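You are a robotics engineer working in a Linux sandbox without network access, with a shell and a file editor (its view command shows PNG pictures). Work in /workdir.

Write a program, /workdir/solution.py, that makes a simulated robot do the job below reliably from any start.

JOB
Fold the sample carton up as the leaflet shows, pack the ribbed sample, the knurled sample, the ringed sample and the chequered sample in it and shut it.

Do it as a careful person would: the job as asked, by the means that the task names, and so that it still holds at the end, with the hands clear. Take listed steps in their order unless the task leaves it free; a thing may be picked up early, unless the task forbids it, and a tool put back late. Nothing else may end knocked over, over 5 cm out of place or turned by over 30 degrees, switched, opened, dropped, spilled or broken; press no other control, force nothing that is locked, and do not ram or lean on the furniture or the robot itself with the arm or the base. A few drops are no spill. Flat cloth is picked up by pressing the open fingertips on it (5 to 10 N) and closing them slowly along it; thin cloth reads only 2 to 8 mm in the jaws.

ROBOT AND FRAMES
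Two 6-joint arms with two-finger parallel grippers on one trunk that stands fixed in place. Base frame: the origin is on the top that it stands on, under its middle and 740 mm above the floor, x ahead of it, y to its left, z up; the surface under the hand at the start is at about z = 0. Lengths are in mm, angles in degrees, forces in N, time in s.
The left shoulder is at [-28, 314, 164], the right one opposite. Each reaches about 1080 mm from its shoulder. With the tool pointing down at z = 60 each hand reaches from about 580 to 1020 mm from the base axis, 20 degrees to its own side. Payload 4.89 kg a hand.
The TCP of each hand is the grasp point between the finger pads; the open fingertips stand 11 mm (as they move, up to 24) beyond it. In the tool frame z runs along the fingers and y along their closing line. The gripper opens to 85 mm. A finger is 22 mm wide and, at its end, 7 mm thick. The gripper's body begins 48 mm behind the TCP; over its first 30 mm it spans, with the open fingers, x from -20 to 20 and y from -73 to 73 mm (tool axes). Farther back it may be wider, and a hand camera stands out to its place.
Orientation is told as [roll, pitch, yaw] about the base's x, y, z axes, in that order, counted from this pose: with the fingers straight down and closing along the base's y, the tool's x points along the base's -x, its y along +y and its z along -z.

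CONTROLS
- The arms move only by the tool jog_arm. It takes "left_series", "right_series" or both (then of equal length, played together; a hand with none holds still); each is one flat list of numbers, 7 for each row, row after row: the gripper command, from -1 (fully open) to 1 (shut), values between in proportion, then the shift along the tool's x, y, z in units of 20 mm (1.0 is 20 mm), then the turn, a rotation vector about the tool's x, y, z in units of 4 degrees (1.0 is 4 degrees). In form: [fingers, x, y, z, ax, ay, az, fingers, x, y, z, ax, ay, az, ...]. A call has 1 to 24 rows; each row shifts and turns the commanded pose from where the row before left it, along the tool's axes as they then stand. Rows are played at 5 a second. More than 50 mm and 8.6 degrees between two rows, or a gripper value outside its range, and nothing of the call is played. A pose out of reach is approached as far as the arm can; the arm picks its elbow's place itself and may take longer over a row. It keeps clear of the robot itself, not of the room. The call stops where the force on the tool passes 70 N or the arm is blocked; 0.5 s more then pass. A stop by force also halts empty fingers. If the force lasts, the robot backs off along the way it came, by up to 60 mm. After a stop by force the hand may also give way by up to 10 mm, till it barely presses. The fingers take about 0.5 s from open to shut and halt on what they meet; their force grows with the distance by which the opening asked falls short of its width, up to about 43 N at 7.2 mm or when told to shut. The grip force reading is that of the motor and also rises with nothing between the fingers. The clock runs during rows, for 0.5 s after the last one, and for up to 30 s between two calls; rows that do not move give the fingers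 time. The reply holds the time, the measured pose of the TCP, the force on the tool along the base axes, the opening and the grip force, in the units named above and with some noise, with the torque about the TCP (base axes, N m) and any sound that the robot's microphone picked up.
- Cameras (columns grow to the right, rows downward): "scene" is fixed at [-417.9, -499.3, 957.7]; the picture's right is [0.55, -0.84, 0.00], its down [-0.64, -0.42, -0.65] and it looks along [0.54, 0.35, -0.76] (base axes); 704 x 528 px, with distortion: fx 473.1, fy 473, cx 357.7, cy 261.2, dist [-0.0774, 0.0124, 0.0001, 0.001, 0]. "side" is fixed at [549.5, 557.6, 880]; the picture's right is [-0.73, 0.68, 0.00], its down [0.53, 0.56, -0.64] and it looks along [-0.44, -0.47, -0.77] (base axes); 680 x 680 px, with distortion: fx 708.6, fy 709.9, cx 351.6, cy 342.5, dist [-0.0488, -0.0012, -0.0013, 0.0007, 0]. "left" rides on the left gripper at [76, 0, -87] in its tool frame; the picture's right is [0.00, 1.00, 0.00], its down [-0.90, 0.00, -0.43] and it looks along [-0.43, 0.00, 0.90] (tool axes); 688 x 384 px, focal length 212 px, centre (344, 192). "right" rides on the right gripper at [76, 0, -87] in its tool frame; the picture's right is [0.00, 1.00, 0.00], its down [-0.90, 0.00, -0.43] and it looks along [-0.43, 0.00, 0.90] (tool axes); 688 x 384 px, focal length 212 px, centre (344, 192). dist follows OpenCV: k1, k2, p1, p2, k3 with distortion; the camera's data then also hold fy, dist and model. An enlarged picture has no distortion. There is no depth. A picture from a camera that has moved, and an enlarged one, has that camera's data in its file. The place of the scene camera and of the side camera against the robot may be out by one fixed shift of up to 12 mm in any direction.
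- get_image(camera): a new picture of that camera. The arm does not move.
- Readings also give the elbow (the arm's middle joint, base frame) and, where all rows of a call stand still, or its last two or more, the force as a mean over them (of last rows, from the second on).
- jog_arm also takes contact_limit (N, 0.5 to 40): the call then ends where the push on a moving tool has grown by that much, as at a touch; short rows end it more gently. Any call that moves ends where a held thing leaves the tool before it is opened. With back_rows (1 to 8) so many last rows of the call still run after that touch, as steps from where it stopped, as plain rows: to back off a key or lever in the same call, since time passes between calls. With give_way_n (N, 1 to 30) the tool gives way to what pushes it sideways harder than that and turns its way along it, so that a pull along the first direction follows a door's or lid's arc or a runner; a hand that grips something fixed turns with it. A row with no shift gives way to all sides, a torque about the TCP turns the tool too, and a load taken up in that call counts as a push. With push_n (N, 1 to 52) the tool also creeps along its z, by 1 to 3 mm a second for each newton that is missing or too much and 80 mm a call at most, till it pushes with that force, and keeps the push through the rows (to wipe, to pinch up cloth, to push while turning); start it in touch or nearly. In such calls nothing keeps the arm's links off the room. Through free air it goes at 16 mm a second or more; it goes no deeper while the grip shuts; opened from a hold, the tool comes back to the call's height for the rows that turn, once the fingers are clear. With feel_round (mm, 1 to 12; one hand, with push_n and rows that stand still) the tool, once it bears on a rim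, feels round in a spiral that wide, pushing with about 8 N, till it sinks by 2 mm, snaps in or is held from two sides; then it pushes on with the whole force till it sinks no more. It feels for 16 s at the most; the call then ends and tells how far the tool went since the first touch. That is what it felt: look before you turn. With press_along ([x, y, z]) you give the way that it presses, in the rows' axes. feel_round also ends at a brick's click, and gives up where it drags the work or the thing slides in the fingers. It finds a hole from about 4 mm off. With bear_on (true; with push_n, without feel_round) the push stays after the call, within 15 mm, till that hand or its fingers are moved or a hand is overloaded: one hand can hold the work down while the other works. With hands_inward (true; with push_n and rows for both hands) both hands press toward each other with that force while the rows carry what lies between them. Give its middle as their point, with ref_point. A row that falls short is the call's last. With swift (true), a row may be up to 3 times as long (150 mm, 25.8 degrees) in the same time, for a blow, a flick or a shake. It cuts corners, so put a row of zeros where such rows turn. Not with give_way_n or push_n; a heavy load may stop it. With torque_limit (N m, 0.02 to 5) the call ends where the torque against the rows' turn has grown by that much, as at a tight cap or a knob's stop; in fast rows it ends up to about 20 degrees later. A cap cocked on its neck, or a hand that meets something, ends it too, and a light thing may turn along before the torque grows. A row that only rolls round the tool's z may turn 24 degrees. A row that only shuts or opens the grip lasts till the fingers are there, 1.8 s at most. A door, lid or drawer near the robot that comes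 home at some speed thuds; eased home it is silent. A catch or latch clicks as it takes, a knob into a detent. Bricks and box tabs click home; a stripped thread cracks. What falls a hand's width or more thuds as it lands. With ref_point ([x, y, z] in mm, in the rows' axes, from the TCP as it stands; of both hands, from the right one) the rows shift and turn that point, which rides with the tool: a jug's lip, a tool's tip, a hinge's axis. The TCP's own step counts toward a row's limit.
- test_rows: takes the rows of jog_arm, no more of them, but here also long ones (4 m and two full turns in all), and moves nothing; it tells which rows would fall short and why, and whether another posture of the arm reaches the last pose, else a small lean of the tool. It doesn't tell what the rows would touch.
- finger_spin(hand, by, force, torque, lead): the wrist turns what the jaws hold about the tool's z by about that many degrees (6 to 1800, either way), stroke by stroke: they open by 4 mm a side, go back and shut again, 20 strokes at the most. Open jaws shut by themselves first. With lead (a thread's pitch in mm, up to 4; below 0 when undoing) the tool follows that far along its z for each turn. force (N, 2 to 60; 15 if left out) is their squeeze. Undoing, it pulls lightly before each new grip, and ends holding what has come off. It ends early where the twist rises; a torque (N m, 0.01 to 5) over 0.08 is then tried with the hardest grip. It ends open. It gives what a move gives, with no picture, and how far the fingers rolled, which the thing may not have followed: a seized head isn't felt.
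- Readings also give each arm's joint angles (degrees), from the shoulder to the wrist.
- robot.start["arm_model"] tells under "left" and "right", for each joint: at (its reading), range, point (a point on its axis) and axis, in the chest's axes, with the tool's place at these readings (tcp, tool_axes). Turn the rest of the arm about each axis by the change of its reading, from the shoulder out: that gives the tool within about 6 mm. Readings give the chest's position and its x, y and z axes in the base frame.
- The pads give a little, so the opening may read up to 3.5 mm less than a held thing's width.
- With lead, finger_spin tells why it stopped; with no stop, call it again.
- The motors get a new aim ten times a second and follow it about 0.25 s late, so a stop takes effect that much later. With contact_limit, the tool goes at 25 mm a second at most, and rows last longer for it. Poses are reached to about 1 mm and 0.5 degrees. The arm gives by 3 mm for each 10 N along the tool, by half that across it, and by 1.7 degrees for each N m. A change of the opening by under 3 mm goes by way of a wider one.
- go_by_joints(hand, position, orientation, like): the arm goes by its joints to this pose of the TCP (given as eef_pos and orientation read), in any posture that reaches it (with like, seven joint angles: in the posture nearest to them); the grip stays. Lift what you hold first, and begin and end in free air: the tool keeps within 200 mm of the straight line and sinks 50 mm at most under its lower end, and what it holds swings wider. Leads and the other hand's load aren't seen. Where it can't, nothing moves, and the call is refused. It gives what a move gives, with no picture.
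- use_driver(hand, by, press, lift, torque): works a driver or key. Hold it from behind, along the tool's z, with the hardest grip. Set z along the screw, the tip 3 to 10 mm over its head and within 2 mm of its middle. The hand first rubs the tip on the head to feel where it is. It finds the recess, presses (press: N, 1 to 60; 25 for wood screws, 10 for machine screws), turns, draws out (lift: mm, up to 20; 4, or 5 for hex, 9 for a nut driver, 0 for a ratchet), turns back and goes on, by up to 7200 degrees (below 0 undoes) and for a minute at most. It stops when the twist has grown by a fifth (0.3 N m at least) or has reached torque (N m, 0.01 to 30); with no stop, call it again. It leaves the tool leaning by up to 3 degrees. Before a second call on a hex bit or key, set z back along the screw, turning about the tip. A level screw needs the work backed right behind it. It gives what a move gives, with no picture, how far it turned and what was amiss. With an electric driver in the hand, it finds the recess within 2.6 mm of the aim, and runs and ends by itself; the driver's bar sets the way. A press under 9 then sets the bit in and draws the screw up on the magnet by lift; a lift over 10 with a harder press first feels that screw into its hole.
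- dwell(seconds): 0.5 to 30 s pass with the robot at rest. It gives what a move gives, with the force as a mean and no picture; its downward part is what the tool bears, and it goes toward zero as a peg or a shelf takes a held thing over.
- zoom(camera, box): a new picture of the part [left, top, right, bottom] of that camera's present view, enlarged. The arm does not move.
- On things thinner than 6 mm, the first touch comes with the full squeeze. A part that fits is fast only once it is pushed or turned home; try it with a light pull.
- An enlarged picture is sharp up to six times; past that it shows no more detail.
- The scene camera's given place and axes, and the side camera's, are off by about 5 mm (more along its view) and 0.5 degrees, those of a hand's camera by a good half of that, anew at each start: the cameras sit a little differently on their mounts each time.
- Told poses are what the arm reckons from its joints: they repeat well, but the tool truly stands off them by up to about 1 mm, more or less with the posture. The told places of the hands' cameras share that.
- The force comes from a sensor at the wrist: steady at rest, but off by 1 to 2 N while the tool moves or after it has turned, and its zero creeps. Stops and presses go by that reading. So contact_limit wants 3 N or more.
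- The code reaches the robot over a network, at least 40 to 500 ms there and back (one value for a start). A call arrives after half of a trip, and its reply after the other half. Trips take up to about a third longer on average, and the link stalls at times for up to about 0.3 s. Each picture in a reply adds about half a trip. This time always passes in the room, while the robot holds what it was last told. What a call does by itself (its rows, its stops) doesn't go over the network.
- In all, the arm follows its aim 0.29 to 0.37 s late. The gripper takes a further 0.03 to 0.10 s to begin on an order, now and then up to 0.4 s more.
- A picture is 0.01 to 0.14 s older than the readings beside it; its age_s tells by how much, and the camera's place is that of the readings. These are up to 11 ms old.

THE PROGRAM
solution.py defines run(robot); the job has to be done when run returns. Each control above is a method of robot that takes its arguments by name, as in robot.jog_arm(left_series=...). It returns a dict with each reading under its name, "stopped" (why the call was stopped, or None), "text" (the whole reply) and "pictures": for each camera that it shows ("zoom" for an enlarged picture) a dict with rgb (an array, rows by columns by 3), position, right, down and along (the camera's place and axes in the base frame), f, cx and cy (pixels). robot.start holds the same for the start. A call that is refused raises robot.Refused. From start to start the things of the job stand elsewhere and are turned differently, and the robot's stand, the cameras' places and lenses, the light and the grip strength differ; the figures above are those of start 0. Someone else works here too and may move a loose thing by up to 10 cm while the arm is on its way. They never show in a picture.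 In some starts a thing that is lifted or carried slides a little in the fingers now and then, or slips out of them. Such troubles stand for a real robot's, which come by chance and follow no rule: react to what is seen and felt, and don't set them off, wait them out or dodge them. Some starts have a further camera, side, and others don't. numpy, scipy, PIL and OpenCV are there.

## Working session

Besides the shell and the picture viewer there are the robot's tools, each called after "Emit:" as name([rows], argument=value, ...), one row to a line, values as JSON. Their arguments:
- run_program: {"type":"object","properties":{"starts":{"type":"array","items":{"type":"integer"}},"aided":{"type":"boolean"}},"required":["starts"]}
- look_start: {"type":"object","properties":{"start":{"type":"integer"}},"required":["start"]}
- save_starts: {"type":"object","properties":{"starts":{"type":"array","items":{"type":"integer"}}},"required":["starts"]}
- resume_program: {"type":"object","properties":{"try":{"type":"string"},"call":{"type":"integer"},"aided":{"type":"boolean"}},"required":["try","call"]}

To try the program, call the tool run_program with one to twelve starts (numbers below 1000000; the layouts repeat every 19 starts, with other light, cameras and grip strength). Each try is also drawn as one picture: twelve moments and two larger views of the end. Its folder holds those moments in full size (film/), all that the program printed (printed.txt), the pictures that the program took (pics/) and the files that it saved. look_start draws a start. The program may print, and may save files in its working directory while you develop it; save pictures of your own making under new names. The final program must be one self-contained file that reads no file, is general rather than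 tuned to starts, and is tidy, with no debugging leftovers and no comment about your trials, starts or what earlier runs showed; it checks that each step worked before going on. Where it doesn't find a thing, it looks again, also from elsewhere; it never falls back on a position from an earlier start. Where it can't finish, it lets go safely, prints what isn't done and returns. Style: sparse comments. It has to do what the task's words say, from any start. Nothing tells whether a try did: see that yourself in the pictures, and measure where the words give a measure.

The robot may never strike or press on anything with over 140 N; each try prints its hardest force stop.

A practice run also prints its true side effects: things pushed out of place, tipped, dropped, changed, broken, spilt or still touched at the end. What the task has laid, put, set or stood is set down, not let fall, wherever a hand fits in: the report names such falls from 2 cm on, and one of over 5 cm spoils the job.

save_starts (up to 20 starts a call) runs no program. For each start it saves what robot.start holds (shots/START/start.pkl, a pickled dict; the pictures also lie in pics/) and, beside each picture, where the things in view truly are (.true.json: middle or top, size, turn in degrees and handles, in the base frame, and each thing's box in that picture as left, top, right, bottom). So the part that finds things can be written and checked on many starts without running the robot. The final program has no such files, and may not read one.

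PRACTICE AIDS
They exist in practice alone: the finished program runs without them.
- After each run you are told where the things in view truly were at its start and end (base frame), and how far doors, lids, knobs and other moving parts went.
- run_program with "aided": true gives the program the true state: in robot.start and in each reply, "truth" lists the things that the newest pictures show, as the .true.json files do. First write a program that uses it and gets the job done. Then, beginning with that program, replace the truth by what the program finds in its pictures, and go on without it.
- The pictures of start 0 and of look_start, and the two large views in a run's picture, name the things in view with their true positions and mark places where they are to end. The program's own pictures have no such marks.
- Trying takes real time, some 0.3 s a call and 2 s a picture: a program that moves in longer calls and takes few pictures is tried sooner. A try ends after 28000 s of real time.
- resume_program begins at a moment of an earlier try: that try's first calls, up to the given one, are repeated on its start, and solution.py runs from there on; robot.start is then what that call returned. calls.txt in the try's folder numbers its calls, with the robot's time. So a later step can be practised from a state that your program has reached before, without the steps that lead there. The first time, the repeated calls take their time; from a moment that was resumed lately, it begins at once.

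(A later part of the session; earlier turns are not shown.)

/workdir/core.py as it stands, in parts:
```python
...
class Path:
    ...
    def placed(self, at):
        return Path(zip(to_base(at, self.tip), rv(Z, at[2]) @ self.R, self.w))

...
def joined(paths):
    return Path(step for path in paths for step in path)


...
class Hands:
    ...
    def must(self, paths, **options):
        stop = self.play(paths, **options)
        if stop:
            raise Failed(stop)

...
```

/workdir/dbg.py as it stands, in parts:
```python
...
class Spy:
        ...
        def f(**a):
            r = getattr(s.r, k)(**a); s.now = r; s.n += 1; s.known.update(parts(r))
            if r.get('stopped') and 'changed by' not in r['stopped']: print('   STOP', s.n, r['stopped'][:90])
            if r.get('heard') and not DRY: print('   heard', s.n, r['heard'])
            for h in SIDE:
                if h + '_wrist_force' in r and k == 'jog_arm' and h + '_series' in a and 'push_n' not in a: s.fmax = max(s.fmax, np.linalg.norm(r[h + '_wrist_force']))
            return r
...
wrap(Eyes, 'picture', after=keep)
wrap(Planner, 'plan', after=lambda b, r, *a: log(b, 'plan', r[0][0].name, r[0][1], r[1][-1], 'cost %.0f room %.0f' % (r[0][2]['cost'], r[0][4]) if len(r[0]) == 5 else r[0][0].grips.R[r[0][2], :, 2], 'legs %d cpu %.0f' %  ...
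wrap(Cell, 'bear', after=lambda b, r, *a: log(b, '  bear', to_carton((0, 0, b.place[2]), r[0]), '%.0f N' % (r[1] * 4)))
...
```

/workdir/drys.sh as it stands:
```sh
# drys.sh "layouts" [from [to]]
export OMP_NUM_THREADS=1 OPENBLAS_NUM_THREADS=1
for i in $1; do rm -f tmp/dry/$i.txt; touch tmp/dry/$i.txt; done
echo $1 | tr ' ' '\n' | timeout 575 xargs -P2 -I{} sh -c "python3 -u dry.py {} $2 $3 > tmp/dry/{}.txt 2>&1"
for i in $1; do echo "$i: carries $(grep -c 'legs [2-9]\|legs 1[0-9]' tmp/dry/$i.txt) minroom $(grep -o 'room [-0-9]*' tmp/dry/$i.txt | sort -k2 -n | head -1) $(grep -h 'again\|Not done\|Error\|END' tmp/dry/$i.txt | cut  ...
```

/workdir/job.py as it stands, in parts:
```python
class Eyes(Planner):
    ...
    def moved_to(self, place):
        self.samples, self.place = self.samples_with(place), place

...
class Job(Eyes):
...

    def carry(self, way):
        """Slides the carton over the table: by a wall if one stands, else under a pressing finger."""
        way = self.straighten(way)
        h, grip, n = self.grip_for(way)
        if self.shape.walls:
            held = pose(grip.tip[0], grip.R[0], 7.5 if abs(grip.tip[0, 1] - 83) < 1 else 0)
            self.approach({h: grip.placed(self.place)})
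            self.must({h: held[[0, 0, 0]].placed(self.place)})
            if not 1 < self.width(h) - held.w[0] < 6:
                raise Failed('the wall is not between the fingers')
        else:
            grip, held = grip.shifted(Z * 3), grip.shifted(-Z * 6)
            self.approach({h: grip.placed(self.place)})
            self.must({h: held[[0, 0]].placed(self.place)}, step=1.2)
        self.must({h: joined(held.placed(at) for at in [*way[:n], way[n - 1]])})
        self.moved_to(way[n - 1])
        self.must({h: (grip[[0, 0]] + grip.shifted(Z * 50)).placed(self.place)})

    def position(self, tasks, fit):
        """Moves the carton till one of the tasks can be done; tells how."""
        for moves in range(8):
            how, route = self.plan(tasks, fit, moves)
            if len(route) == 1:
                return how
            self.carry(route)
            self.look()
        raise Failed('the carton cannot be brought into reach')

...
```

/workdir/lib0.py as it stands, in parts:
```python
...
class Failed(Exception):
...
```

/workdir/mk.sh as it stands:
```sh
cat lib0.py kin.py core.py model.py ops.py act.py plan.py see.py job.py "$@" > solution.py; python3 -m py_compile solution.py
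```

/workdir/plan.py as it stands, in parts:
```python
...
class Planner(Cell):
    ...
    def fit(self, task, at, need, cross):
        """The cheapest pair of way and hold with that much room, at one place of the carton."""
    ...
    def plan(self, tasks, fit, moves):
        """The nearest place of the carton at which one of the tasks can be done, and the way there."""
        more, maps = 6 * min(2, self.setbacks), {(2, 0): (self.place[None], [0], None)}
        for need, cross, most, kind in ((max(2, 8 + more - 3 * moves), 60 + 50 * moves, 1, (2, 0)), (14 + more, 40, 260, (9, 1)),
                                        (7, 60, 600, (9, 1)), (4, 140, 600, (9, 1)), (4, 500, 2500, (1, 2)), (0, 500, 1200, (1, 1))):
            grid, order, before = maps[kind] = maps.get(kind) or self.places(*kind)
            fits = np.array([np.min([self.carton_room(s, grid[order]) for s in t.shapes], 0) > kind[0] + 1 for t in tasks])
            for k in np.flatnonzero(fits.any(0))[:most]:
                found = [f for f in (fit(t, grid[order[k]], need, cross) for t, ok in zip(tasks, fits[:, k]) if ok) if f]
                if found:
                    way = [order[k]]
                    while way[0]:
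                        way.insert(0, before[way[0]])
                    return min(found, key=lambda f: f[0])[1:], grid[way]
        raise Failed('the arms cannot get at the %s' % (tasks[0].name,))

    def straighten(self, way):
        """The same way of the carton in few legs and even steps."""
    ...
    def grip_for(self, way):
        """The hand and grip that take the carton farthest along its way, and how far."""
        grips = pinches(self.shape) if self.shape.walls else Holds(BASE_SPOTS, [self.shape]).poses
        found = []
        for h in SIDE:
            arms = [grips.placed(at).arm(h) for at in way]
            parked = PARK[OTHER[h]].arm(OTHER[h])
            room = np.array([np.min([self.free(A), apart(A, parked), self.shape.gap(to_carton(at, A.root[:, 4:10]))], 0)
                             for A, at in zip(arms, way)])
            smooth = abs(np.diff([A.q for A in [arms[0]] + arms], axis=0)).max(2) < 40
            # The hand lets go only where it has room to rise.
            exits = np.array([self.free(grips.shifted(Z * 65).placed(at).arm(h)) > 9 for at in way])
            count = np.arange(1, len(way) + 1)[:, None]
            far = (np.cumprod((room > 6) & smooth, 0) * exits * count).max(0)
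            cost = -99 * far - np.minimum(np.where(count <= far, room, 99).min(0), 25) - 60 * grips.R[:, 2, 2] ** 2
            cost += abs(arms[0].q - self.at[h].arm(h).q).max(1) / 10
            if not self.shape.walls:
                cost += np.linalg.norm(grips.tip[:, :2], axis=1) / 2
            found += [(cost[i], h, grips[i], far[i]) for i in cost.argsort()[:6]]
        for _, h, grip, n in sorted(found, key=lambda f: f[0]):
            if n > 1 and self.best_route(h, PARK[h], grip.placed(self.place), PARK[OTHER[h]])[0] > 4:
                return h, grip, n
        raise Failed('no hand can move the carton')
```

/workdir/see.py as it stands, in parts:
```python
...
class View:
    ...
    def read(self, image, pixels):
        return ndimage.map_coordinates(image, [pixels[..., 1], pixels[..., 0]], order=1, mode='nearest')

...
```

```bash
cd /workdir; mkdir -p bak8; cp lib0.py kin.py core.py model.py ops.py act.py plan.py see.py job.py dbg.py bak8/
python3 - <<'E'
import re
p=open('plan.py').read()
old=p[p.index("            for k in np.flatnonzero(fits.any(0))[:most]:"):p.index("        raise Failed('the arms cannot get at the %s'")]
new='''            options = ((order[k], [f for f in (fit(t, grid[order[k]], need, cross) for t, ok in zip(tasks, fits[:, k]) if ok) if f])
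                       for k in np.flatnonzero(fits.any(0))[:most])
            for goal, found in islice((option for option in options if option[1]), 12):
                way = [goal]
                while way[0]:
                    way.insert(0, before[way[0]])
                haul = self.grip_for(self.straighten(grid[way])) if goal else ()
                if haul is not None:
                    return min(found, key=lambda f: f[0])[1:], haul
'''
p=p.replace(old,new)
p=p.replace('"""The nearest place of the carton at which one of the tasks can be done, and the way there."""','"""How one of the tasks can be done at the nearest place of the carton, and the first haul toward that place."""')
p=p.replace('"""The hand and grip that take the carton farthest along its way, and how far."""','"""The hand and grip that take the carton farthest along its way, and that stretch; None if no hand can."""')
p=p.replace("""                return h, grip, n
        raise Failed('no hand can move the carton')""","""                return h, grip, way[:n]""")
open('plan.py','w').write(p)
j=open('job.py').read()
j=j.replace('''    def carry(self, way):
        """Slides the carton over the table: by a wall if one stands, else under a pressing finger."""
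        way = self.straighten(way)
        h, grip, n = self.grip_for(way)
''','''    def carry(self, h, grip, way):
        """Slides the carton over the table: by a wall if one stands, else under a pressing finger."""
''')
j=j.replace('''        self.must({h: joined(held.placed(at) for at in [*way[:n], way[n - 1]])})
        self.moved_to(way[n - 1])''','''        self.must({h: joined(held.placed(at) for at in [*way, way[-1]])})
        self.moved_to(way[-1])''')
j=j.replace('''            how, route = self.plan(tasks, fit, moves)
            if len(route) == 1:
                return how
            self.carry(route)
''','''            how, haul = self.plan(tasks, fit, moves)
            if not haul:
                return how
            self.carry(*haul)
''')
open('job.py','w').write(j)
d=open('dbg.py').read()
d=d.replace("r[0][1], r[1][-1], 'cost","r[0][1], r[1][2][-1] if r[1] else b.place, 'cost").replace("(len(r[1]), b.cpu)","(len(r[1][2]) if r[1] else 1, b.cpu)")
open('dbg.py','w').write(d)
E
head -20 lib0.py; grep -n "grip_for\|\.carry(\|\.plan(" *.py | grep -v solution
```

```text
"""Folds the sample carton with two hands, packs the four samples in it and shuts it."""
import math
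import re
from collections import Counter
from contextlib import suppress
from functools import cached_property, partial

import cv2
import numpy as np
from scipy import ndimage
from scipy.sparse import csr_matrix
from scipy.sparse.csgraph import dijkstra
from scipy.spatial import cKDTree
from scipy.spatial.transform import Rotation as Rot

X, Y, Z = np.eye(3)
SIDE = {'left': 1., 'right': -1.}
OTHER = {'left': 'right', 'right': 'left'}


chk.py:9:        t0=time.time(); task=make(); t1=time.time(); r=b.plan(task)
job.py:222:            how, haul = self.plan(tasks, fit, moves)
job.py:225:            self.carry(*haul)
plan.py:208:                haul = self.grip_for(self.straighten(grid[way])) if goal else ()
plan.py:223:    def grip_for(self, way):
```

```bash
cd /workdir; sed -i 's/^from functools import cached_property, partial$/from functools import cached_property, partial\nfrom itertools import islice/' lib0.py; sh mk.sh dbg.py; sed -n 192,250p plan.py; time sh drys.sh "13 0 14 18 2 3 7 8 4 10 15 17"; cut -c1-150 tmp/dry/13.txt | sed -n 10,22p
```

```text
        return any(all(self.best_route(h, PARK[h], goals[h], other)[0] > 6 for h, other in ((a, PARK[b]), (b, goals[a])))
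                   for a, b in (('left', 'right'), ('right', 'left')))

    def plan(self, tasks, fit, moves):
        """How one of the tasks can be done at the nearest place of the carton, and the first haul toward that place."""
        more, maps = 6 * min(2, self.setbacks), {(2, 0): (self.place[None], [0], None)}
        for need, cross, most, kind in ((max(2, 8 + more - 3 * moves), 60 + 50 * moves, 1, (2, 0)), (14 + more, 40, 260, (9, 1)),
                                        (7, 60, 600, (9, 1)), (4, 140, 600, (9, 1)), (4, 500, 2500, (1, 2)), (0, 500, 1200, (1, 1))):
            grid, order, before = maps[kind] = maps.get(kind) or self.places(*kind)
            fits = np.array([np.min([self.carton_room(s, grid[order]) for s in t.shapes], 0) > kind[0] + 1 for t in tasks])
            options = ((order[k], [f for f in (fit(t, grid[order[k]], need, cross) for t, ok in zip(tasks, fits[:, k]) if ok) if f])
                       for k in np.flatnonzero(fits.any(0))[:most])
            for goal, found in islice((option for option in options if option[1]), 12):
                way = [goal]
                while way[0]:
                    way.insert(0, before[way[0]])
                haul = self.grip_for(self.straighten(grid[way])) if goal else ()
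                if haul is not None:
                    return min(found, key=lambda f: f[0])[1:], haul
        raise Failed('the arms cannot get at the %s' % (tasks[0].name,))

    def straighten(self, way):
        """The same way of the carton in few legs and even steps."""
        out, i = [way[0]], 0
        while i < len(way) - 1:
            j = max(j for j in range(i + 1, len(way)) if j == i + 1 or self.slides(way[i], way[j]))
            n = 1 + int(max(np.hypot(*(way[j] - way[i])[:2]) / 14, abs(way[j] - way[i])[2] / 3))
            out += list(np.linspace(way[i], way[j], n + 1)[1:])
            i = j
        return out

    def grip_for(self, way):
        """The hand and grip that take the carton farthest along its way, and that stretch; None if no hand can."""
        grips = pinches(self.shape) if self.shape.walls else Holds(BASE_SPOTS, [self.shape]).poses
        found = []
        for h in SIDE:
            arms = [grips.placed(at).arm(h) for at in way]
            parked = PARK[OTHER[h]].arm(OTHER[h])
            room = np.array([np.min([self.free(A), apart(A, parked), self.shape.gap(to_carton(at, A.root[:, 4:10]))], 0)
                             for A, at in zip(arms, way)])
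            smooth = abs(np.diff([A.q for A in [arms[0]] + arms], axis=0)).max(2) < 40
            # The hand lets go only where it has room to rise.
            exits = np.array([self.free(grips.shifted(Z * 65).placed(at).arm(h)) > 9 for at in way])
            count = np.arange(1, len(way) + 1)[:, None]
            far = (np.cumprod((room > 6) & smooth, 0) * exits * count).max(0)
            cost = -99 * far - np.minimum(np.where(count <= far, room, 99).min(0), 25) - 60 * grips.R[:, 2, 2] ** 2
            cost += abs(arms[0].q - self.at[h].arm(h).q).max(1) / 10
            if not self.shape.walls:
                cost += np.linalg.norm(grips.tip[:, :2], axis=1) / 2
            found += [(cost[i], h, grips[i], far[i]) for i in cost.argsort()[:6]]
        for _, h, grip, n in sorted(found, key=lambda f: f[0]):
            if n > 1 and self.best_route(h, PARK[h], grip.placed(self.place), PARK[OTHER[h]])[0] > 4:
                return h, grip, way[:n]
13: carries 13 minroom room 5  1 END 919|
0: carries 13 minroom room 6  1 END 928|
14: carries 12 minroom room 8  1 END 912|
18: carries 13 minroom room 10  1 END 963|
2: carries 9 minroom room 8  1 END 860|
3: carries 13 minroom room 11  1 END 938|
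7: carries 12 minroom room 5  1 END 906|
8: carries 12 minroom room 10  1 END 920|
4: carries 11 minroom room 6  1 END 906|
10: carries 12 minroom room 9  1 END 930|
15: carries 10 minroom room 5  1 END 894|
17: carries 7 minroom room 5  1 END 818|
[116 t303] plan ('ear', -1, 1) left [ 77. 145. -98.] cost 0 room 6 legs 1 cpu 0
[130 t342] plan front right [ 57. 145. -98.] cost 0 room 16 legs 3 cpu 0
[139 t361] plan front right [ 57. 145. -98.] cost 0 room 16 legs 1 cpu 0
[152 t390] plan front right [ 47. 145. -98.] cost 0 room 12 legs 2 cpu 17
[161 t408] plan front right [ 47. 145. -98.] cost 0 room 12 legs 1 cpu 0
[179 t446] plan flap right [167. 225.  -8.] cost 0 room 10 legs 33 cpu 5
[191 t477] plan flap right [167. 225.  -8.] cost 0 room 10 legs 1 cpu 0
[205 t506] plan ('wing', 1) right [157. 225.  -8.] cost 0 room 9 legs 2 cpu 1
[214 t522] plan ('wing', 1) right [157. 225.  -8.] cost 0 room 9 legs 1 cpu 0
[229 t561] plan ('wing', -1) left [217. 325. -23.] cost 0 room 15 legs 14 cpu 0
[238 t580] plan ('wing', -1) left [217. 325. -23.] cost 0 room 15 legs 1 cpu 0
[253 t624] plan back right [217. 205.  -8.] cost 0 room 5 legs 11 cpu 2
[262 t639] plan back right [217. 205.  -8.] cost 0 room 5 legs 1 cpu 1
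real	3m58.272s
user	7m25.700s
sys	0m8.257s
```

```bash
cd /workdir; sh mk.sh; cp solution.py bak8/solution_clean3.py; cp lib0.py kin.py core.py model.py ops.py act.py plan.py see.py job.py dbg.py bak8/; wc -l solution.py; python3 -m pyflakes solution.py 2>&1 | head; grep -n "open(\|pickle\|truth" solution.py
```

```text
1840 solution.py
python3.13: No module named pyflakes
```

Emit:
run_program(starts=[115,116,117,118,119,120,121,122,123,124,125,126])

```text
start 115: the program ran to its end; ended at 1105 s after 475 calls; force stops 0; side effects: none; picture: runs/070_start115/film.png
truly, at the start (base frame, mm): sample carton middle [167.0, 182.0, 2.0], turned 150.0 degrees; ribbed sample middle [180.0, -278.0, 16.0], turned -75.0 degrees; sample carton inside top [166.0, 180.0, 3.0], turned 150.0 degrees; knurled sample middle [254.0, -262.0, 16.0], turned -80.0 degrees; ringed sample middle [328.0, -246.0, 16.0], turned -76.0 degrees; chequered sample middle [403.0, -231.0, 16.0], turned -80.0 degrees; sample carton leaflet middle [478.0, 70.0, 133.0], turned -104.0 degrees; sample board middle [289.0, -255.0, 4.0], turned -78.0 degrees; sample carton left front ear middle [316.0, 227.0, 2.0], turned to -0.0 degrees (shut 90.0, open 0.0); sample carton left side middle [260.0, 129.0, 2.0], turned to -0.0 degrees (shut 90.0, open 0.0)
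truly, at the end (base frame, mm): sample carton middle [243.0, 140.0, 2.0], turned -167.0 degrees; ribbed sample middle [205.0, 121.0, 12.0], turned -167.0 degrees; sample carton inside top [243.0, 138.0, 3.0], turned -167.0 degrees; knurled sample middle [283.0, 151.0, 12.0], turned 13.0 degrees; ringed sample middle [266.0, 89.0, 12.0], turned 12.0 degrees; chequered sample middle [224.0, 180.0, 12.0], turned 12.0 degrees; sample carton leaflet middle [478.0, 70.0, 133.0], turned -104.0 degrees; sample carton left lid wing middle [318.0, 153.0, 31.0], turned to 90.7 degrees (shut 90.0, open 0.0); sample carton left side middle [322.0, 158.0, 27.0], turned to 90.2 degrees (shut 90.0, open 0.0); sample carton left back ear middle [313.0, 70.0, 27.0], turned to 89.5 degrees (shut 90.0, open 0.0); sample carton lid middle [244.0, 133.0, 51.0], turned to 93.5 degrees (shut 90.0, open 0.0); sample carton back wall middle [262.0, 54.0, 27.0], turned to 87.6 degrees (shut 90.0, open 0.0); sample carton left front ear middle [275.0, 232.0, 27.0], turned to 89.6 degrees (shut 90.0, open 0.0); sample carton wall top middle [224.0, 221.0, 53.0], turned to 89.7 degrees (shut 90.0, open 0.0); sample carton lid flap middle [226.0, 213.0, 28.0], turned to 86.2 degrees (shut 90.0, open 0.0); sample carton inner wall middle [225.0, 217.0, 27.0], turned to 89.5 degrees (shut 90.0, open 0.0)
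truly, parts that move: sample carton left front ear turns from 90 (shut) to 0 (open) degrees: -0 at the start, -27.9 to 155.5 on the way, 89.6 at the end; sample carton left side turns from 90 (shut) to 0 (open) degrees: -0 at the start, -0 to 146.6 on the way, 90.2 at the end; sample carton front wall turns from 90 (shut) to 0 (open) degrees: -0 at the start, -0.6 to 90.5 on the way, 89.4 at the end; sample carton wall top turns from 90 (shut) to 0 (open) degrees: -0 at the start, -1 to 91.8 on the way, 89.7 at the end; sample carton inner wall turns from 90 (shut) to 0 (open) degrees: -0 at the start, -0 to 109.7 on the way, 89.5 at the end; sample carton right side turns from 90 (shut) to 0 (open) degrees: -0 at the start, -0 to 146.8 on the way, 89.5 at the end; sample carton back wall turns from 90 (shut) to 0 (open) degrees: -0 at the start, -0.8 to 90.5 on the way, 87.6 at the end; sample carton right front ear turns from 90 (shut) to 0 (open) degrees: -0 at the start, -27.9 to 146.7 on the way, 89.6 at the end

start 116: the program ran to its end; ended at 1295 s after 597 calls; force stops 0; side effects: none; picture: runs/070_start116/film.png
truly, at the start (base frame, mm): sample carton middle [72.0, 180.0, 2.0], turned 156.0 degrees; ribbed sample middle [386.0, -244.0, 16.0], turned 122.0 degrees; sample carton inside top [71.0, 178.0, 3.0], turned 156.0 degrees; knurled sample middle [319.0, -281.0, 16.0], turned 117.0 degrees; ringed sample middle [253.0, -319.0, 16.0], turned 122.0 degrees; chequered sample middle [187.0, -356.0, 16.0], turned 118.0 degrees; sample carton leaflet middle [449.0, 85.0, 133.0], turned -80.0 degrees; sample board middle [288.0, -299.0, 4.0], turned 120.0 degrees; sample carton left back ear middle [125.0, 35.0,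 2.0], turned to 0.0 degrees (shut 90.0, open 0.0); sample carton left side middle [170.0, 137.0, 2.0], turned to -0.0 degrees (shut 90.0, open 0.0)
truly, at the end (base frame, mm): sample carton middle [140.0, 117.0, 2.0], turned -141.0 degrees; ribbed sample middle [169.0, 142.0, 12.0], turned 129.0 degrees; sample carton inside top [141.0, 115.0, 3.0], turned -141.0 degrees; knurled sample middle [180.0, 82.0, 12.0], turned -141.0 degrees; ringed sample middle [113.0, 83.0, 12.0], turned 130.0 degrees; chequered sample middle [104.0, 143.0, 12.0], turned 38.0 degrees; sample carton left lid wing middle [202.0, 162.0, 33.0], turned to 90.6 degrees (shut 90.0, open 0.0); sample carton left side middle [204.0, 168.0, 27.0], turned to 89.7 degrees (shut 90.0, open 0.0); sample carton wall top middle [88.0, 182.0, 53.0], turned to 84.2 degrees (shut 90.0, open 0.0); sample carton lid middle [145.0, 111.0, 53.0], turned to 92.4 degrees (shut 90.0, open 0.0); sample carton lid flap middle [93.0, 175.0, 32.0], turned to 87.3 degrees (shut 90.0, open 0.0); sample carton inner wall middle [90.0, 179.0, 28.0], turned to 94.9 degrees (shut 90.0, open 0.0); sample carton front wall middle [86.0, 184.0, 27.0], turned to 89.5 degrees (shut 90.0, open 0.0); sample carton left back ear middle [234.0, 85.0, 27.0], turned to 89.4 degrees (shut 90.0, open 0.0); sample carton leaflet middle [449.0, 85.0, 133.0], turned -80.0 degrees; backdrop cloth middle [324.0, 508.0, 20.0], its own corners [[223.0, 583.0, 5.0], [269.0, 487.0, 1.0], [374.0, 417.0, 1.0], [364.0, 628.0, 1.0]], 28% lying open
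truly, parts that move: sample carton left back ear turns from 90 (shut) to 0 (open) degrees: 0 at the start, -31.4 to 155.5 on the way, 89.4 at the end; sample carton left side turns from 90 (shut) to 0 (open) degrees: -0 at the start, -0 to 147.6 on the way, 89.7 at the end; sample carton left front ear turns from 90 (shut) to 0 (open) degrees: -0 at the start, -31.5 to 135.5 on the way, 89.6 at the end; sample carton front wall turns from 90 (shut) to 0 (open) degrees: -0 at the start, -0 to 90.5 on the way, 89.5 at the end; sample carton wall top turns from 90 (shut) to 0 (open) degrees: -0 at the start, -0 to 85.7 on the way, 84.2 at the end; sample carton inner wall turns from 90 (shut) to 0 (open) degrees: -0 at the start, -0 to 110.5 on the way, 94.9 at the end; sample carton back wall turns from 90 (shut) to 0 (open) degrees: -0 at the start, -1.9 to 90.5 on the way, 87.5 at the end; sample carton right side turns from 90 (shut) to 0 (open) degrees: -0 at the start, -0 to 146.7 on the way, 89 at the end
Trying again: the fold is out of reach
Trying again: there is no clear way for the arms

start 117: the program ran to its end; ended at 1278 s after 642 calls; force stops 0; side effects: none; picture: runs/070_start117/film.png
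truly, at the start (base frame, mm): sample carton middle [35.0, 168.0, 2.0], turned -176.0 degrees; ribbed sample middle [23.0, -245.0, 16.0], turned -97.0 degrees; sample carton inside top [35.0, 166.0, 3.0], turned -176.0 degrees; knurled sample middle [97.0, -258.0, 16.0], turned -102.0 degrees; chequered sample middle [247.0, -283.0, 16.0], turned -101.0 degrees; sample carton leaflet middle [425.0, 103.0, 133.0], turned -81.0 degrees
truly, at the end (base frame, mm): sample carton middle [156.0, 112.0, 2.0], turned -156.0 degrees; ribbed sample middle [120.0, 85.0, 12.0], turned -156.0 degrees; sample carton inside top [156.0, 110.0, 3.0], turned -156.0 degrees; knurled sample middle [191.0, 129.0, 12.0], turned -157.0 degrees; ringed sample middle [187.0, 69.0, 12.0], turned -67.0 degrees; chequered sample middle [247.0, -283.0, 16.0], turned -101.0 degrees; sample carton lid flap middle [258.0, -123.0, 153.0], turned to 54.1 degrees (shut 90.0, open 0.0); sample carton right lid wing middle [158.0, -86.0, 100.0], turned to 90.2 degrees (shut 90.0, open 0.0)
truly, parts that move: sample carton left side turns from 90 (shut) to 0 (open) degrees: -0 at the start, -0 to 146.4 on the way, 90.2 at the end; sample carton left front ear turns from 90 (shut) to 0 (open) degrees: -0 at the start, -27.9 to 153.8 on the way, 89.6 at the end; sample carton left back ear turns from 90 (shut) to 0 (open) degrees: 0 at the start, -27.9 to 153.5 on the way, 92.3 at the end; sample carton back wall turns from 90 (shut) to 0 (open) degrees: -0 at the start, -0.8 to 37.6 on the way, 37.5 at the end; sample carton left lid wing turns from 90 (shut) to 0 (open) degrees: 0 at the start, 0 to 157.1 on the way, 93.4 at the end; sample carton lid turns from 90 (shut) to 0 (open) degrees: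 0 at the start, -0.5 to 10.9 on the way, -0.2 at the end; sample carton right back ear turns from 90 (shut) to 0 (open) degrees: 0 at the start, -26.7 to 153.7 on the way, 85.3 at the end; sample carton right side turns from 90 (shut) to 0 (open) degrees: -0 at the start, -0 to 145.8 on the way, 89.5 at the end
Trying again: the edge is not felt where it was seen
Not done: pack the samples; shut the lid. Reason: the ringed sample is nowhere to be seen.

start 118: the program ran to its end; ended at 1337 s after 666 calls; force stops 0; side effects: none; picture: runs/070_start118/film.png
truly, at the start (base frame, mm): sample carton middle [41.0, 228.0, 2.0], turned -163.0 degrees; ribbed sample middle [238.0, -405.0, 16.0], turned 15.0 degrees; sample carton inside top [41.0, 226.0, 3.0], turned -163.0 degrees; knurled sample middle [221.0, -331.0, 16.0], turned 10.0 degrees; ringed sample middle [204.0, -257.0, 16.0], turned 15.0 degrees; chequered sample middle [188.0, -183.0, 16.0], turned 11.0 degrees; sample carton leaflet middle [454.0, 118.0, 133.0], turned -88.0 degrees; sample carton left lid wing middle [198.0, 42.0, 2.0], turned to 0.0 degrees (shut 90.0, open 0.0); sample board middle [213.0, -296.0, 4.0], turned 13.0 degrees; sample carton lid flap middle [133.0, -80.0, 2.0], turned to 0.0 degrees (shut 90.0, open 0.0)
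truly, at the end (base frame, mm): sample carton middle [244.0, 133.0, 2.0], turned -166.0 degrees; ribbed sample middle [207.0, 113.0, 12.0], turned 14.0 degrees; sample carton inside top [244.0, 131.0, 3.0], turned -166.0 degrees; knurled sample middle [282.0, 145.0, 12.0], turned 13.0 degrees; ringed sample middle [267.0, 87.0, 12.0], turned -166.0 degrees; chequered sample middle [224.0, 172.0, 12.0], turned -76.0 degrees; sample carton leaflet middle [454.0, 118.0, 133.0], turned -88.0 degrees; sample carton left lid wing middle [319.0, 148.0, 33.0], turned to 90.4 degrees (shut 90.0, open 0.0); sample carton left side middle [323.0, 153.0, 27.0], turned to 90.0 degrees (shut 90.0, open 0.0); sample carton left back ear middle [315.0, 65.0, 27.0], turned to 89.5 degrees (shut 90.0, open 0.0); sample carton lid middle [245.0, 126.0, 53.0], turned to 92.4 degrees (shut 90.0, open 0.0); sample carton back wall middle [265.0, 48.0, 27.0], turned to 87.5 degrees (shut 90.0, open 0.0); sample carton left front ear middle [274.0, 227.0, 27.0], turned to 89.6 degrees (shut 90.0, open 0.0); sample carton wall top middle [223.0, 214.0, 53.0], turned to 89.1 degrees (shut 90.0, open 0.0); sample carton lid flap middle [225.0, 206.0, 32.0], turned to 87.2 degrees (shut 90.0, open 0.0); sample carton inner wall middle [224.0, 210.0, 27.0], turned to 90.1 degrees (shut 90.0, open 0.0)
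truly, parts that move: sample carton left lid wing turns from 90 (shut) to 0 (open) degrees: 0 at the start, 0 to 157.6 on the way, 90.4 at the end; sample carton lid flap turns from 90 (shut) to 0 (open) degrees: 0 at the start, -0.1 to 110.5 on the way, 87.2 at the end; sample carton left back ear turns from 90 (shut) to 0 (open) degrees: 0 at the start, -27.9 to 154.8 on the way, 89.5 at the end; sample carton left side turns from 90 (shut) to 0 (open) degrees: -0 at the start, -0 to 146.7 on the way, 90 at the end; sample carton back wall turns from 90 (shut) to 0 (open) degrees: -0 at the start, -2.6 to 90.5 on the way, 87.5 at the end; sample carton right back ear turns from 90 (shut) to 0 (open) degrees: 0 at the start, -33.4 to 155.5 on the way, 89.4 at the end; sample carton lid turns from 90 (shut) to 0 (open) degrees: 0 at the start, -0.8 to 92.4 on the way, 92.4 at the end; sample carton right side turns from 90 (shut) to 0 (open) degrees: -0 at the start, -0 to 148 on the way, 89.3 at the end
Trying again: the tabs do not click home
Trying again: there is no clear way for the arms

start 119: the program ran to its end; ended at 1070 s after 469 calls; force stops 0; side effects: none; picture: runs/070_start119/film.png
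truly, at the start (base frame, mm): sample carton middle [175.0, 230.0, 2.0], turned 174.0 degrees; ribbed sample middle [70.0, -174.0, 16.0], turned -119.0 degrees; sample carton inside top [174.0, 228.0, 3.0], turned 174.0 degrees; knurled sample middle [135.0, -213.0, 16.0], turned -124.0 degrees; ringed sample middle [200.0, -253.0, 16.0], turned -120.0 degrees; chequered sample middle [264.0, -293.0, 16.0], turned -123.0 degrees; sample carton leaflet middle [480.0, 76.0, 133.0], turned -91.0 degrees; sample carton left back ear middle [270.0, 108.0, 2.0], turned to 0.0 degrees (shut 90.0, open 0.0); sample carton left lid wing middle [249.0, -1.0, 2.0], turned to 0.0 degrees (shut 90.0, open 0.0)
truly, at the end (base frame, mm): sample carton middle [274.0, 194.0, 2.0], turned 171.0 degrees; ribbed sample middle [70.0, -174.0, 16.0], turned -119.0 degrees; sample carton inside top [273.0, 192.0, 3.0], turned 171.0 degrees; knurled sample middle [135.0, -213.0, 16.0], turned -124.0 degrees; ringed sample middle [200.0, -253.0, 16.0], turned -120.0 degrees; chequered sample middle [264.0, -293.0, 16.0], turned -123.0 degrees; sample carton left back ear middle [312.0, 101.0, 27.0], turned to 85.8 degrees (shut 90.0, open 0.0); sample carton leaflet middle [480.0, 76.0, 133.0], turned -91.0 degrees; sample carton left side middle [354.0, 181.0, 27.0], turned to 89.2 degrees (shut 90.0, open 0.0); sample carton right back ear middle [207.0, 118.0, 28.0], turned to 85.3 degrees (shut 90.0, open 0.0); sample carton back wall middle [255.0, 83.0, 2.0], turned to -0.0 degrees (shut 90.0, open 0.0); sample carton left lid wing middle [312.0, -38.0, 21.0], turned to 93.7 degrees (shut 90.0, open 0.0); sample carton lid middle [238.0, -22.0, 2.0], turned to -0.0 degrees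 (shut 90.0, open 0.0); sample carton wall top middle [287.0, 277.0, 53.0], turned to 78.0 degrees (shut 90.0, open 0.0); sample carton right side middle [193.0, 207.0, 27.0], turned to 88.8 degrees (shut 90.0, open 0.0); sample carton right lid wing middle [162.0, -13.0, 21.0], turned to 92.6 degrees (shut 90.0, open 0.0)
truly, parts that move: sample carton left back ear turns from 90 (shut) to 0 (open) degrees: 0 at the start, -27.9 to 156.3 on the way, 85.8 at the end; sample carton left lid wing turns from 90 (shut) to 0 (open) degrees: 0 at the start, 0 to 157.2 on the way, 93.7 at the end; sample carton left side turns from 90 (shut) to 0 (open) degrees: -0 at the start, -0 to 146.7 on the way, 89.2 at the end; sample carton back wall turns from 90 (shut) to 0 (open) degrees: -0 at the start, -1.7 to 0.5 on the way, -0 at the end; sample carton front wall turns from 90 (shut) to 0 (open) degrees: -0 at the start, -0 to 90 on the way, 89.6 at the end; sample carton right side turns from 90 (shut) to 0 (open) degrees: -0 at the start, -0 to 146.7 on the way, 88.8 at the end; sample carton left front ear turns from 90 (shut) to 0 (open) degrees: -0 at the start, -27.9 to 151.9 on the way, 89.6 at the end; sample carton right back ear turns from 90 (shut) to 0 (open) degrees: 0 at the start, -27.9 to 155.2 on the way, 85.3 at the end
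Trying again: the holding finger is not on the carton
Trying again: the holding finger is not on the carton
Trying again: the holding finger is not on the carton
Trying again: the holding finger is not on the carton
Trying again: the holding finger is not on the carton
Trying again: the holding finger is not on the carton
Not done: raise the back wall; pack the samples; shut the lid. Reason: the card does not stay folded.

start 120: the program ran to its end; ended at 1221 s after 560 calls; force stops 0; side effects: none; picture: runs/070_start120/film.png
truly, at the start (base frame, mm): sample carton middle [210.0, 164.0, 2.0], turned 179.0 degrees; ribbed sample middle [204.0, -254.0, 16.0], turned -108.0 degrees; sample carton inside top [210.0, 162.0, 3.0], turned 179.0 degrees; knurled sample middle [275.0, -280.0, 16.0], turned -113.0 degrees; ringed sample middle [347.0, -307.0, 16.0], turned -109.0 degrees; chequered sample middle [418.0, -334.0, 16.0], turned -112.0 degrees; sample carton leaflet middle [453.0, 102.0, 133.0], turned -86.0 degrees; sample board middle [309.0, -293.0, 4.0], turned -111.0 degrees; sample carton left back ear middle [315.0, 51.0, 2.0], turned to 0.0 degrees (shut 90.0, open 0.0); sample carton left lid wing middle [303.0, -60.0, 2.0], turned to 0.0 degrees (shut 90.0, open 0.0); sample carton left side middle [317.0, 162.0, 2.0], turned to -0.0 degrees (shut 90.0, open 0.0)
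truly, at the end (base frame, mm): sample carton middle [242.0, 138.0, 2.0], turned -172.0 degrees; ribbed sample middle [282.0, 145.0, 12.0], turned 9.0 degrees; sample carton inside top [243.0, 136.0, 3.0], turned -172.0 degrees; knurled sample middle [201.0, 122.0, 12.0], turned -82.0 degrees; ringed sample middle [260.0, 89.0, 12.0], turned -81.0 degrees; chequered sample middle [227.0, 181.0, 12.0], turned -82.0 degrees; sample carton leaflet middle [453.0, 102.0, 133.0], turned -86.0 degrees; sample carton left lid wing middle [319.0, 145.0, 30.0], turned to 90.6 degrees (shut 90.0, open 0.0); sample carton left side middle [323.0, 150.0, 27.0], turned to 89.5 degrees (shut 90.0, open 0.0); sample carton left back ear middle [307.0, 63.0, 27.0], turned to 89.5 degrees (shut 90.0, open 0.0); sample carton lid middle [243.0, 131.0, 50.0], turned to 94.2 degrees (shut 90.0, open 0.0); sample carton back wall middle [255.0, 51.0, 27.0], turned to 87.6 degrees (shut 90.0, open 0.0); sample carton left front ear middle [282.0, 228.0, 27.0], turned to 89.6 degrees (shut 90.0, open 0.0); sample carton wall top middle [230.0, 221.0, 53.0], turned to 87.5 degrees (shut 90.0, open 0.0); sample carton lid flap middle [231.0, 212.0, 26.0], turned to 85.5 degrees (shut 90.0, open 0.0); sample carton inner wall middle [231.0, 217.0, 28.0], turned to 91.7 degrees (shut 90.0, open 0.0)
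truly, parts that move: sample carton left back ear turns from 90 (shut) to 0 (open) degrees: 0 at the start, -27.9 to 151.9 on the way, 89.5 at the end; sample carton left lid wing turns from 90 (shut) to 0 (open) degrees: 0 at the start, 0 to 156.1 on the way, 90.6 at the end; sample carton left side turns from 90 (shut) to 0 (open) degrees: -0 at the start, -0 to 146.7 on the way, 89.5 at the end; sample carton front wall turns from 90 (shut) to 0 (open) degrees: -0 at the start, -0.8 to 90.5 on the way, 89.4 at the end; sample carton lid flap turns from 90 (shut) to 0 (open) degrees: 0 at the start, 0 to 106.1 on the way, 85.5 at the end; sample carton wall top turns from 90 (shut) to 0 (open) degrees: -0 at the start, -0.5 to 90.7 on the way, 87.5 at the end; sample carton right side turns from 90 (shut) to 0 (open) degrees: -0 at the start, -0 to 147.5 on the way, 89.5 at the end; sample carton right front ear turns from 90 (shut) to 0 (open) degrees: -0 at the start, -31.1 to 155.1 on the way, 89.6 at the end
Trying again: the tabs do not click home

start 121: the program ran to its end; ended at 1377 s after 588 calls; force stops 0; side effects: none; picture: runs/070_start121/film.png
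truly, at the start (base frame, mm): sample carton middle [47.0, 225.0, 2.0], turned 151.0 degrees; ribbed sample middle [242.0, -308.0, 16.0], turned 84.0 degrees; sample carton inside top [46.0, 223.0, 3.0], turned 151.0 degrees; knurled sample middle [167.0, -296.0, 16.0], turned 79.0 degrees; ringed sample middle [92.0, -284.0, 16.0], turned 83.0 degrees; chequered sample middle [17.0, -273.0, 16.0], turned 79.0 degrees; sample carton leaflet middle [385.0, 34.0, 133.0], turned -100.0 degrees
truly, at the end (base frame, mm): sample carton middle [177.0, 70.0, 2.0], turned -169.0 degrees; ribbed sample middle [218.0, 81.0, 12.0], turned -169.0 degrees; sample carton inside top [178.0, 68.0, 3.0], turned -169.0 degrees; knurled sample middle [141.0, 55.0, 12.0], turned 11.0 degrees; ringed sample middle [198.0, 23.0, 12.0], turned 100.0 degrees; chequered sample middle [159.0, 110.0, 12.0], turned -80.0 degrees; sample carton leaflet middle [385.0, 34.0, 133.0], turned -100.0 degrees; sample carton left lid wing middle [253.0, 80.0, 32.0], turned to 90.6 degrees (shut 90.0, open 0.0); sample carton left side middle [257.0, 85.0, 27.0], turned to 89.7 degrees (shut 90.0, open 0.0); sample carton left back ear middle [245.0, -2.0, 27.0], turned to 89.4 degrees (shut 90.0, open 0.0); sample carton lid middle [179.0, 63.0, 51.0], turned to 93.2 degrees (shut 90.0, open 0.0); sample carton back wall middle [194.0, -17.0, 27.0], turned to 87.6 degrees (shut 90.0, open 0.0); sample carton left front ear middle [213.0, 161.0, 27.0], turned to 89.6 degrees (shut 90.0, open 0.0); sample carton wall top middle [161.0, 152.0, 53.0], turned to 88.5 degrees (shut 90.0, open 0.0); sample carton lid flap middle [163.0, 143.0, 29.0], turned to 86.5 degrees (shut 90.0, open 0.0); sample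 carton inner wall middle [162.0, 148.0, 28.0], turned to 90.7 degrees (shut 90.0, open 0.0)
truly, parts that move: sample carton left front ear turns from 90 (shut) to 0 (open) degrees: -0 at the start, -27.9 to 136.4 on the way, 89.6 at the end; sample carton left side turns from 90 (shut) to 0 (open) degrees: -0 at the start, -0 to 146.8 on the way, 89.7 at the end; sample carton back wall turns from 90 (shut) to 0 (open) degrees: -0 at the start, -1.7 to 90.5 on the way, 87.6 at the end; sample carton left back ear turns from 90 (shut) to 0 (open) degrees: 0 at the start, -27.9 to 138.2 on the way, 89.4 at the end; sample carton right side turns from 90 (shut) to 0 (open) degrees: 0 at the start, 0 to 146.7 on the way, 89.8 at the end; sample carton right back ear turns from 90 (shut) to 0 (open) degrees: 0 at the start, -27.9 to 155.7 on the way, 89.5 at the end; sample carton front wall turns from 90 (shut) to 0 (open) degrees: -0 at the start, -1.6 to 90.5 on the way, 89.4 at the end; sample carton lid turns from 90 (shut) to 0 (open) degrees: -0 at the start, -1 to 93.2 on the way, 93.2 at the end
Trying again: the sample is not where it was

start 122: the program ran to its end; ended at 1272 s after 597 calls; force stops 2, the hardest at 70 N; side effects: none; picture: runs/070_start122/film.png
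truly, at the start (base frame, mm): sample carton middle [89.0, 235.0, 2.0], turned -155.0 degrees; ribbed sample middle [307.0, -166.0, 16.0], turned 154.0 degrees; sample carton inside top [90.0, 234.0, 3.0], turned -155.0 degrees; knurled sample middle [271.0, -233.0, 16.0], turned 149.0 degrees; ringed sample middle [234.0, -300.0, 16.0], turned 153.0 degrees; chequered sample middle [197.0, -366.0, 16.0], turned 150.0 degrees; sample carton leaflet middle [400.0, 143.0, 133.0], turned -83.0 degrees; sample carton left lid wing middle [270.0, 74.0, 2.0], turned to 0.0 degrees (shut 90.0, open 0.0); sample carton lid flap middle [224.0, -57.0, 2.0], turned to 0.0 degrees (shut 90.0, open 0.0); sample carton lid middle [181.0, 36.0, 2.0], turned to 0.0 degrees (shut 90.0, open 0.0); sample carton left back ear middle [233.0, 178.0, 2.0], turned to 0.0 degrees (shut 90.0, open 0.0); sample board middle [253.0, -265.0, 4.0], turned 151.0 degrees; sample carton right lid wing middle [95.0, -8.0, 2.0], turned to 0.0 degrees (shut 90.0, open 0.0); sample carton back wall middle [136.0, 133.0, 2.0], turned to -0.0 degrees (shut 90.0, open 0.0)
truly, at the end (base frame, mm): sample carton middle [142.0, 113.0, 2.0], turned -141.0 degrees; ribbed sample middle [173.0, 140.0, 12.0], turned -142.0 degrees; sample carton inside top [143.0, 112.0, 3.0], turned -141.0 degrees; knurled sample middle [115.0, 81.0, 12.0], turned -142.0 degrees; ringed sample middle [185.0, 80.0, 12.0], turned -141.0 degrees; chequered sample middle [109.0, 139.0, 12.0], turned 38.0 degrees; sample carton left side middle [206.0, 164.0, 27.0], turned to 90.0 degrees (shut 90.0, open 0.0); sample carton left lid wing middle [205.0, 158.0, 31.0], turned to 90.7 degrees (shut 90.0, open 0.0); sample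 carton leaflet middle [400.0, 143.0, 133.0], turned -83.0 degrees; sample carton left front ear middle [131.0, 211.0, 27.0], turned to 89.6 degrees (shut 90.0, open 0.0); sample carton wall top middle [90.0, 179.0, 52.0], turned to 91.4 degrees (shut 90.0, open 0.0); sample carton lid middle [147.0, 108.0, 51.0], turned to 93.8 degrees (shut 90.0, open 0.0); sample carton lid flap middle [95.0, 172.0, 28.0], turned to 86.0 degrees (shut 90.0, open 0.0); sample carton inner wall middle [93.0, 176.0, 27.0], turned to 87.8 degrees (shut 90.0, open 0.0); sample carton front wall middle [88.0, 181.0, 27.0], turned to 89.4 degrees (shut 90.0, open 0.0); sample carton left back ear middle [236.0, 81.0, 27.0], turned to 89.5 degrees (shut 90.0, open 0.0)
truly, parts that move: sample carton left lid wing turns from 90 (shut) to 0 (open) degrees: 0 at the start, 0 to 156.3 on the way, 90.7 at the end; sample carton lid flap turns from 90 (shut) to 0 (open) degrees: 0 at the start, 0 to 108 on the way, 86 at the end; sample carton lid turns from 90 (shut) to 0 (open) degrees: 0 at the start, -1.3 to 93.8 on the way, 93.8 at the end; sample carton left back ear turns from 90 (shut) to 0 (open) degrees: 0 at the start, -27.9 to 153.9 on the way, 89.5 at the end; sample carton right lid wing turns from 90 (shut) to 0 (open) degrees: 0 at the start, 0 to 155.8 on the way, 92.7 at the end; sample carton back wall turns from 90 (shut) to 0 (open) degrees: -0 at the start, -0.7 to 90.5 on the way, 87.6 at the end; sample carton left side turns from 90 (shut) to 0 (open) degrees: -0 at the start, -0 to 146.6 on the way, 90 at the end; sample carton right back ear turns from 90 (shut) to 0 (open) degrees: 0 at the start, -27.9 to 155.7 on the way, 89.5 at the end
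Trying again: stopped in row 7 (left hand): the force on the tool passed its limit at 70 N (the readings are from after the stop); the commanded pose is now the measured one
Trying again: stopped in row 15 (right hand): the force on the tool passed its limit at 70 N (the readings are from after the stop); the commanded pose is now the measured one

start 123: the program ran to its end; ended at 1108 s after 548 calls; force stops 0; side effects: none; picture: runs/070_start123/film.png
truly, at the start (base frame, mm): sample carton middle [83.0, 182.0, 2.0], turned 158.0 degrees; ribbed sample middle [190.0, -284.0, 16.0], turned -72.0 degrees; sample carton inside top [82.0, 180.0, 3.0], turned 158.0 degrees; knurled sample middle [263.0, -264.0, 16.0], turned -77.0 degrees; ringed sample middle [337.0, -243.0, 16.0], turned -73.0 degrees; chequered sample middle [410.0, -223.0, 16.0], turned -76.0 degrees; sample carton leaflet middle [461.0, 125.0, 133.0], turned -90.0 degrees
truly, at the end (base frame, mm): sample carton middle [188.0, 83.0, 2.0], turned -141.0 degrees; ribbed sample middle [220.0, 110.0, 12.0], turned -50.0 degrees; sample carton inside top [189.0, 81.0, 3.0], turned -141.0 degrees; knurled sample middle [164.0, 49.0, 12.0], turned -51.0 degrees; ringed sample middle [228.0, 49.0, 12.0], turned 39.0 degrees; chequered sample middle [150.0, 112.0, 12.0], turned 39.0 degrees; sample carton leaflet middle [465.0, 128.0, 133.0], turned -90.0 degrees; sample carton left lid wing middle [250.0, 128.0, 32.0], turned to 90.7 degrees (shut 90.0, open 0.0); sample carton left side middle [252.0, 134.0, 27.0], turned to 89.7 degrees (shut 90.0, open 0.0); sample carton left back ear middle [282.0, 51.0, 27.0], turned to 89.4 degrees (shut 90.0, open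 0.0); sample carton lid middle [193.0, 77.0, 52.0], turned to 92.9 degrees (shut 90.0, open 0.0); sample carton left front ear middle [176.0, 180.0, 27.0], turned to 89.6 degrees (shut 90.0, open 0.0); sample carton back wall middle [244.0, 15.0, 27.0], turned to 87.5 degrees (shut 90.0, open 0.0); sample carton wall top middle [135.0, 147.0, 53.0], turned to 91.1 degrees (shut 90.0, open 0.0); sample carton lid flap middle [141.0, 141.0, 30.0], turned to 86.8 degrees (shut 90.0, open 0.0); sample carton inner wall middle [138.0, 144.0, 27.0], turned to 88.1 degrees (shut 90.0, open 0.0)
truly, parts that move: sample carton left front ear turns from 90 (shut) to 0 (open) degrees: -0 at the start, -30.8 to 153.8 on the way, 89.6 at the end; sample carton left side turns from 90 (shut) to 0 (open) degrees: -0 at the start, -0 to 147.5 on the way, 89.7 at the end; sample carton front wall turns from 90 (shut) to 0 (open) degrees: -0 at the start, -0.1 to 90.5 on the way, 89.4 at the end; sample carton wall top turns from 90 (shut) to 0 (open) degrees: -0 at the start, -0.6 to 93.9 on the way, 91.1 at the end; sample carton inner wall turns from 90 (shut) to 0 (open) degrees: -0 at the start, -0 to 110.5 on the way, 88.1 at the end; sample carton back wall turns from 90 (shut) to 0 (open) degrees: -0 at the start, -1.6 to 90.5 on the way, 87.5 at the end; sample carton left back ear turns from 90 (shut) to 0 (open) degrees: 0 at the start, -30.7 to 155 on the way, 89.4 at the end; sample carton right side turns from 90 (shut) to 0 (open) degrees: -0 at the start, -0 to 146.7 on the way, 89.7 at the end
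Trying again: the fold is out of reach

start 124: the program ran to its end; ended at 1240 s after 552 calls; force stops 0; side effects: none; picture: runs/070_start124/film.png
truly, at the start (base frame, mm): sample carton middle [80.0, 219.0, 2.0], turned 178.0 degrees; ribbed sample middle [272.0, -268.0, 16.0], turned 96.0 degrees; sample carton inside top [80.0, 217.0, 3.0], turned 178.0 degrees; knurled sample middle [196.0, -272.0, 16.0], turned 91.0 degrees; ringed sample middle [120.0, -276.0, 16.0], turned 95.0 degrees; chequered sample middle [44.0, -281.0, 16.0], turned 92.0 degrees; sample carton leaflet middle [443.0, 68.0, 133.0], turned -72.0 degrees; sample carton left lid wing middle [169.0, -7.0, 2.0], turned to 0.0 degrees (shut 90.0, open 0.0); sample carton left back ear middle [183.0, 103.0, 2.0], turned to 0.0 degrees (shut 90.0, open 0.0)
truly, at the end (base frame, mm): sample carton middle [215.0, 51.0, 2.0], turned -141.0 degrees; ribbed sample middle [189.0, 19.0, 12.0], turned 130.0 degrees; sample carton inside top [216.0, 50.0, 3.0], turned -141.0 degrees; knurled sample middle [247.0, 80.0, 12.0], turned 39.0 degrees; ringed sample middle [255.0, 18.0, 12.0], turned 129.0 degrees; chequered sample middle [179.0, 79.0, 12.0], turned -52.0 degrees; sample carton leaflet middle [443.0, 68.0, 133.0], turned -72.0 degrees; sample carton left side middle [278.0, 102.0, 27.0], turned to 89.5 degrees (shut 90.0, open 0.0); sample carton left lid wing middle [277.0, 96.0, 31.0], turned to 90.0 degrees (shut 90.0, open 0.0); sample carton left front ear middle [203.0, 149.0, 27.0], turned to 89.6 degrees (shut 90.0, open 0.0); sample carton wall top middle [162.0, 116.0, 53.0], turned to 86.5 degrees (shut 90.0, open 0.0); sample carton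 lid middle [219.0, 46.0, 51.0], turned to 93.4 degrees (shut 90.0, open 0.0); sample carton lid flap middle [168.0, 110.0, 29.0], turned to 86.3 degrees (shut 90.0, open 0.0); sample carton inner wall middle [165.0, 113.0, 28.0], turned to 92.7 degrees (shut 90.0, open 0.0); sample carton front wall middle [160.0, 119.0, 27.0], turned to 89.4 degrees (shut 90.0, open 0.0); sample carton left back ear middle [308.0, 19.0, 27.0], turned to 89.4 degrees (shut 90.0, open 0.0)
truly, parts that move: sample carton left lid wing turns from 90 (shut) to 0 (open) degrees: 0 at the start, 0 to 157.6 on the way, 90 at the end; sample carton left back ear turns from 90 (shut) to 0 (open) degrees: 0 at the start, -27.9 to 155.7 on the way, 89.4 at the end; sample carton left side turns from 90 (shut) to 0 (open) degrees: -0 at the start, -0 to 146.7 on the way, 89.5 at the end; sample carton left front ear turns from 90 (shut) to 0 (open) degrees: -0 at the start, -27.9 to 152.3 on the way, 89.6 at the end; sample carton back wall turns from 90 (shut) to 0 (open) degrees: -0 at the start, -0.8 to 90.5 on the way, 87.6 at the end; sample carton right back ear turns from 90 (shut) to 0 (open) degrees: 0 at the start, -27.9 to 155.5 on the way, 89.5 at the end; sample carton lid turns from 90 (shut) to 0 (open) degrees: 0 at the start, -0.9 to 93.4 on the way, 93.4 at the end; sample carton right side turns from 90 (shut) to 0 (open) degrees: -0 at the start, -0 to 146.6 on the way, 89.9 at the end

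start 125: the program ran to its end; ended at 1304 s after 583 calls; force stops 0; side effects: none; picture: runs/070_start125/film.png
truly, at the start (base frame, mm): sample carton middle [110.0, 233.0, 2.0], turned 167.0 degrees; ribbed sample middle [389.0, -323.0, 16.0], turned 64.0 degrees; sample carton inside top [109.0, 231.0, 3.0], turned 167.0 degrees; knurled sample middle [322.0, -287.0, 16.0], turned 59.0 degrees; ringed sample middle [256.0, -250.0, 16.0], turned 63.0 degrees; chequered sample middle [189.0, -213.0, 16.0], turned 59.0 degrees; sample carton leaflet middle [443.0, 93.0, 133.0], turned -88.0 degrees; sample board middle [291.0, -269.0, 4.0], turned 61.0 degrees
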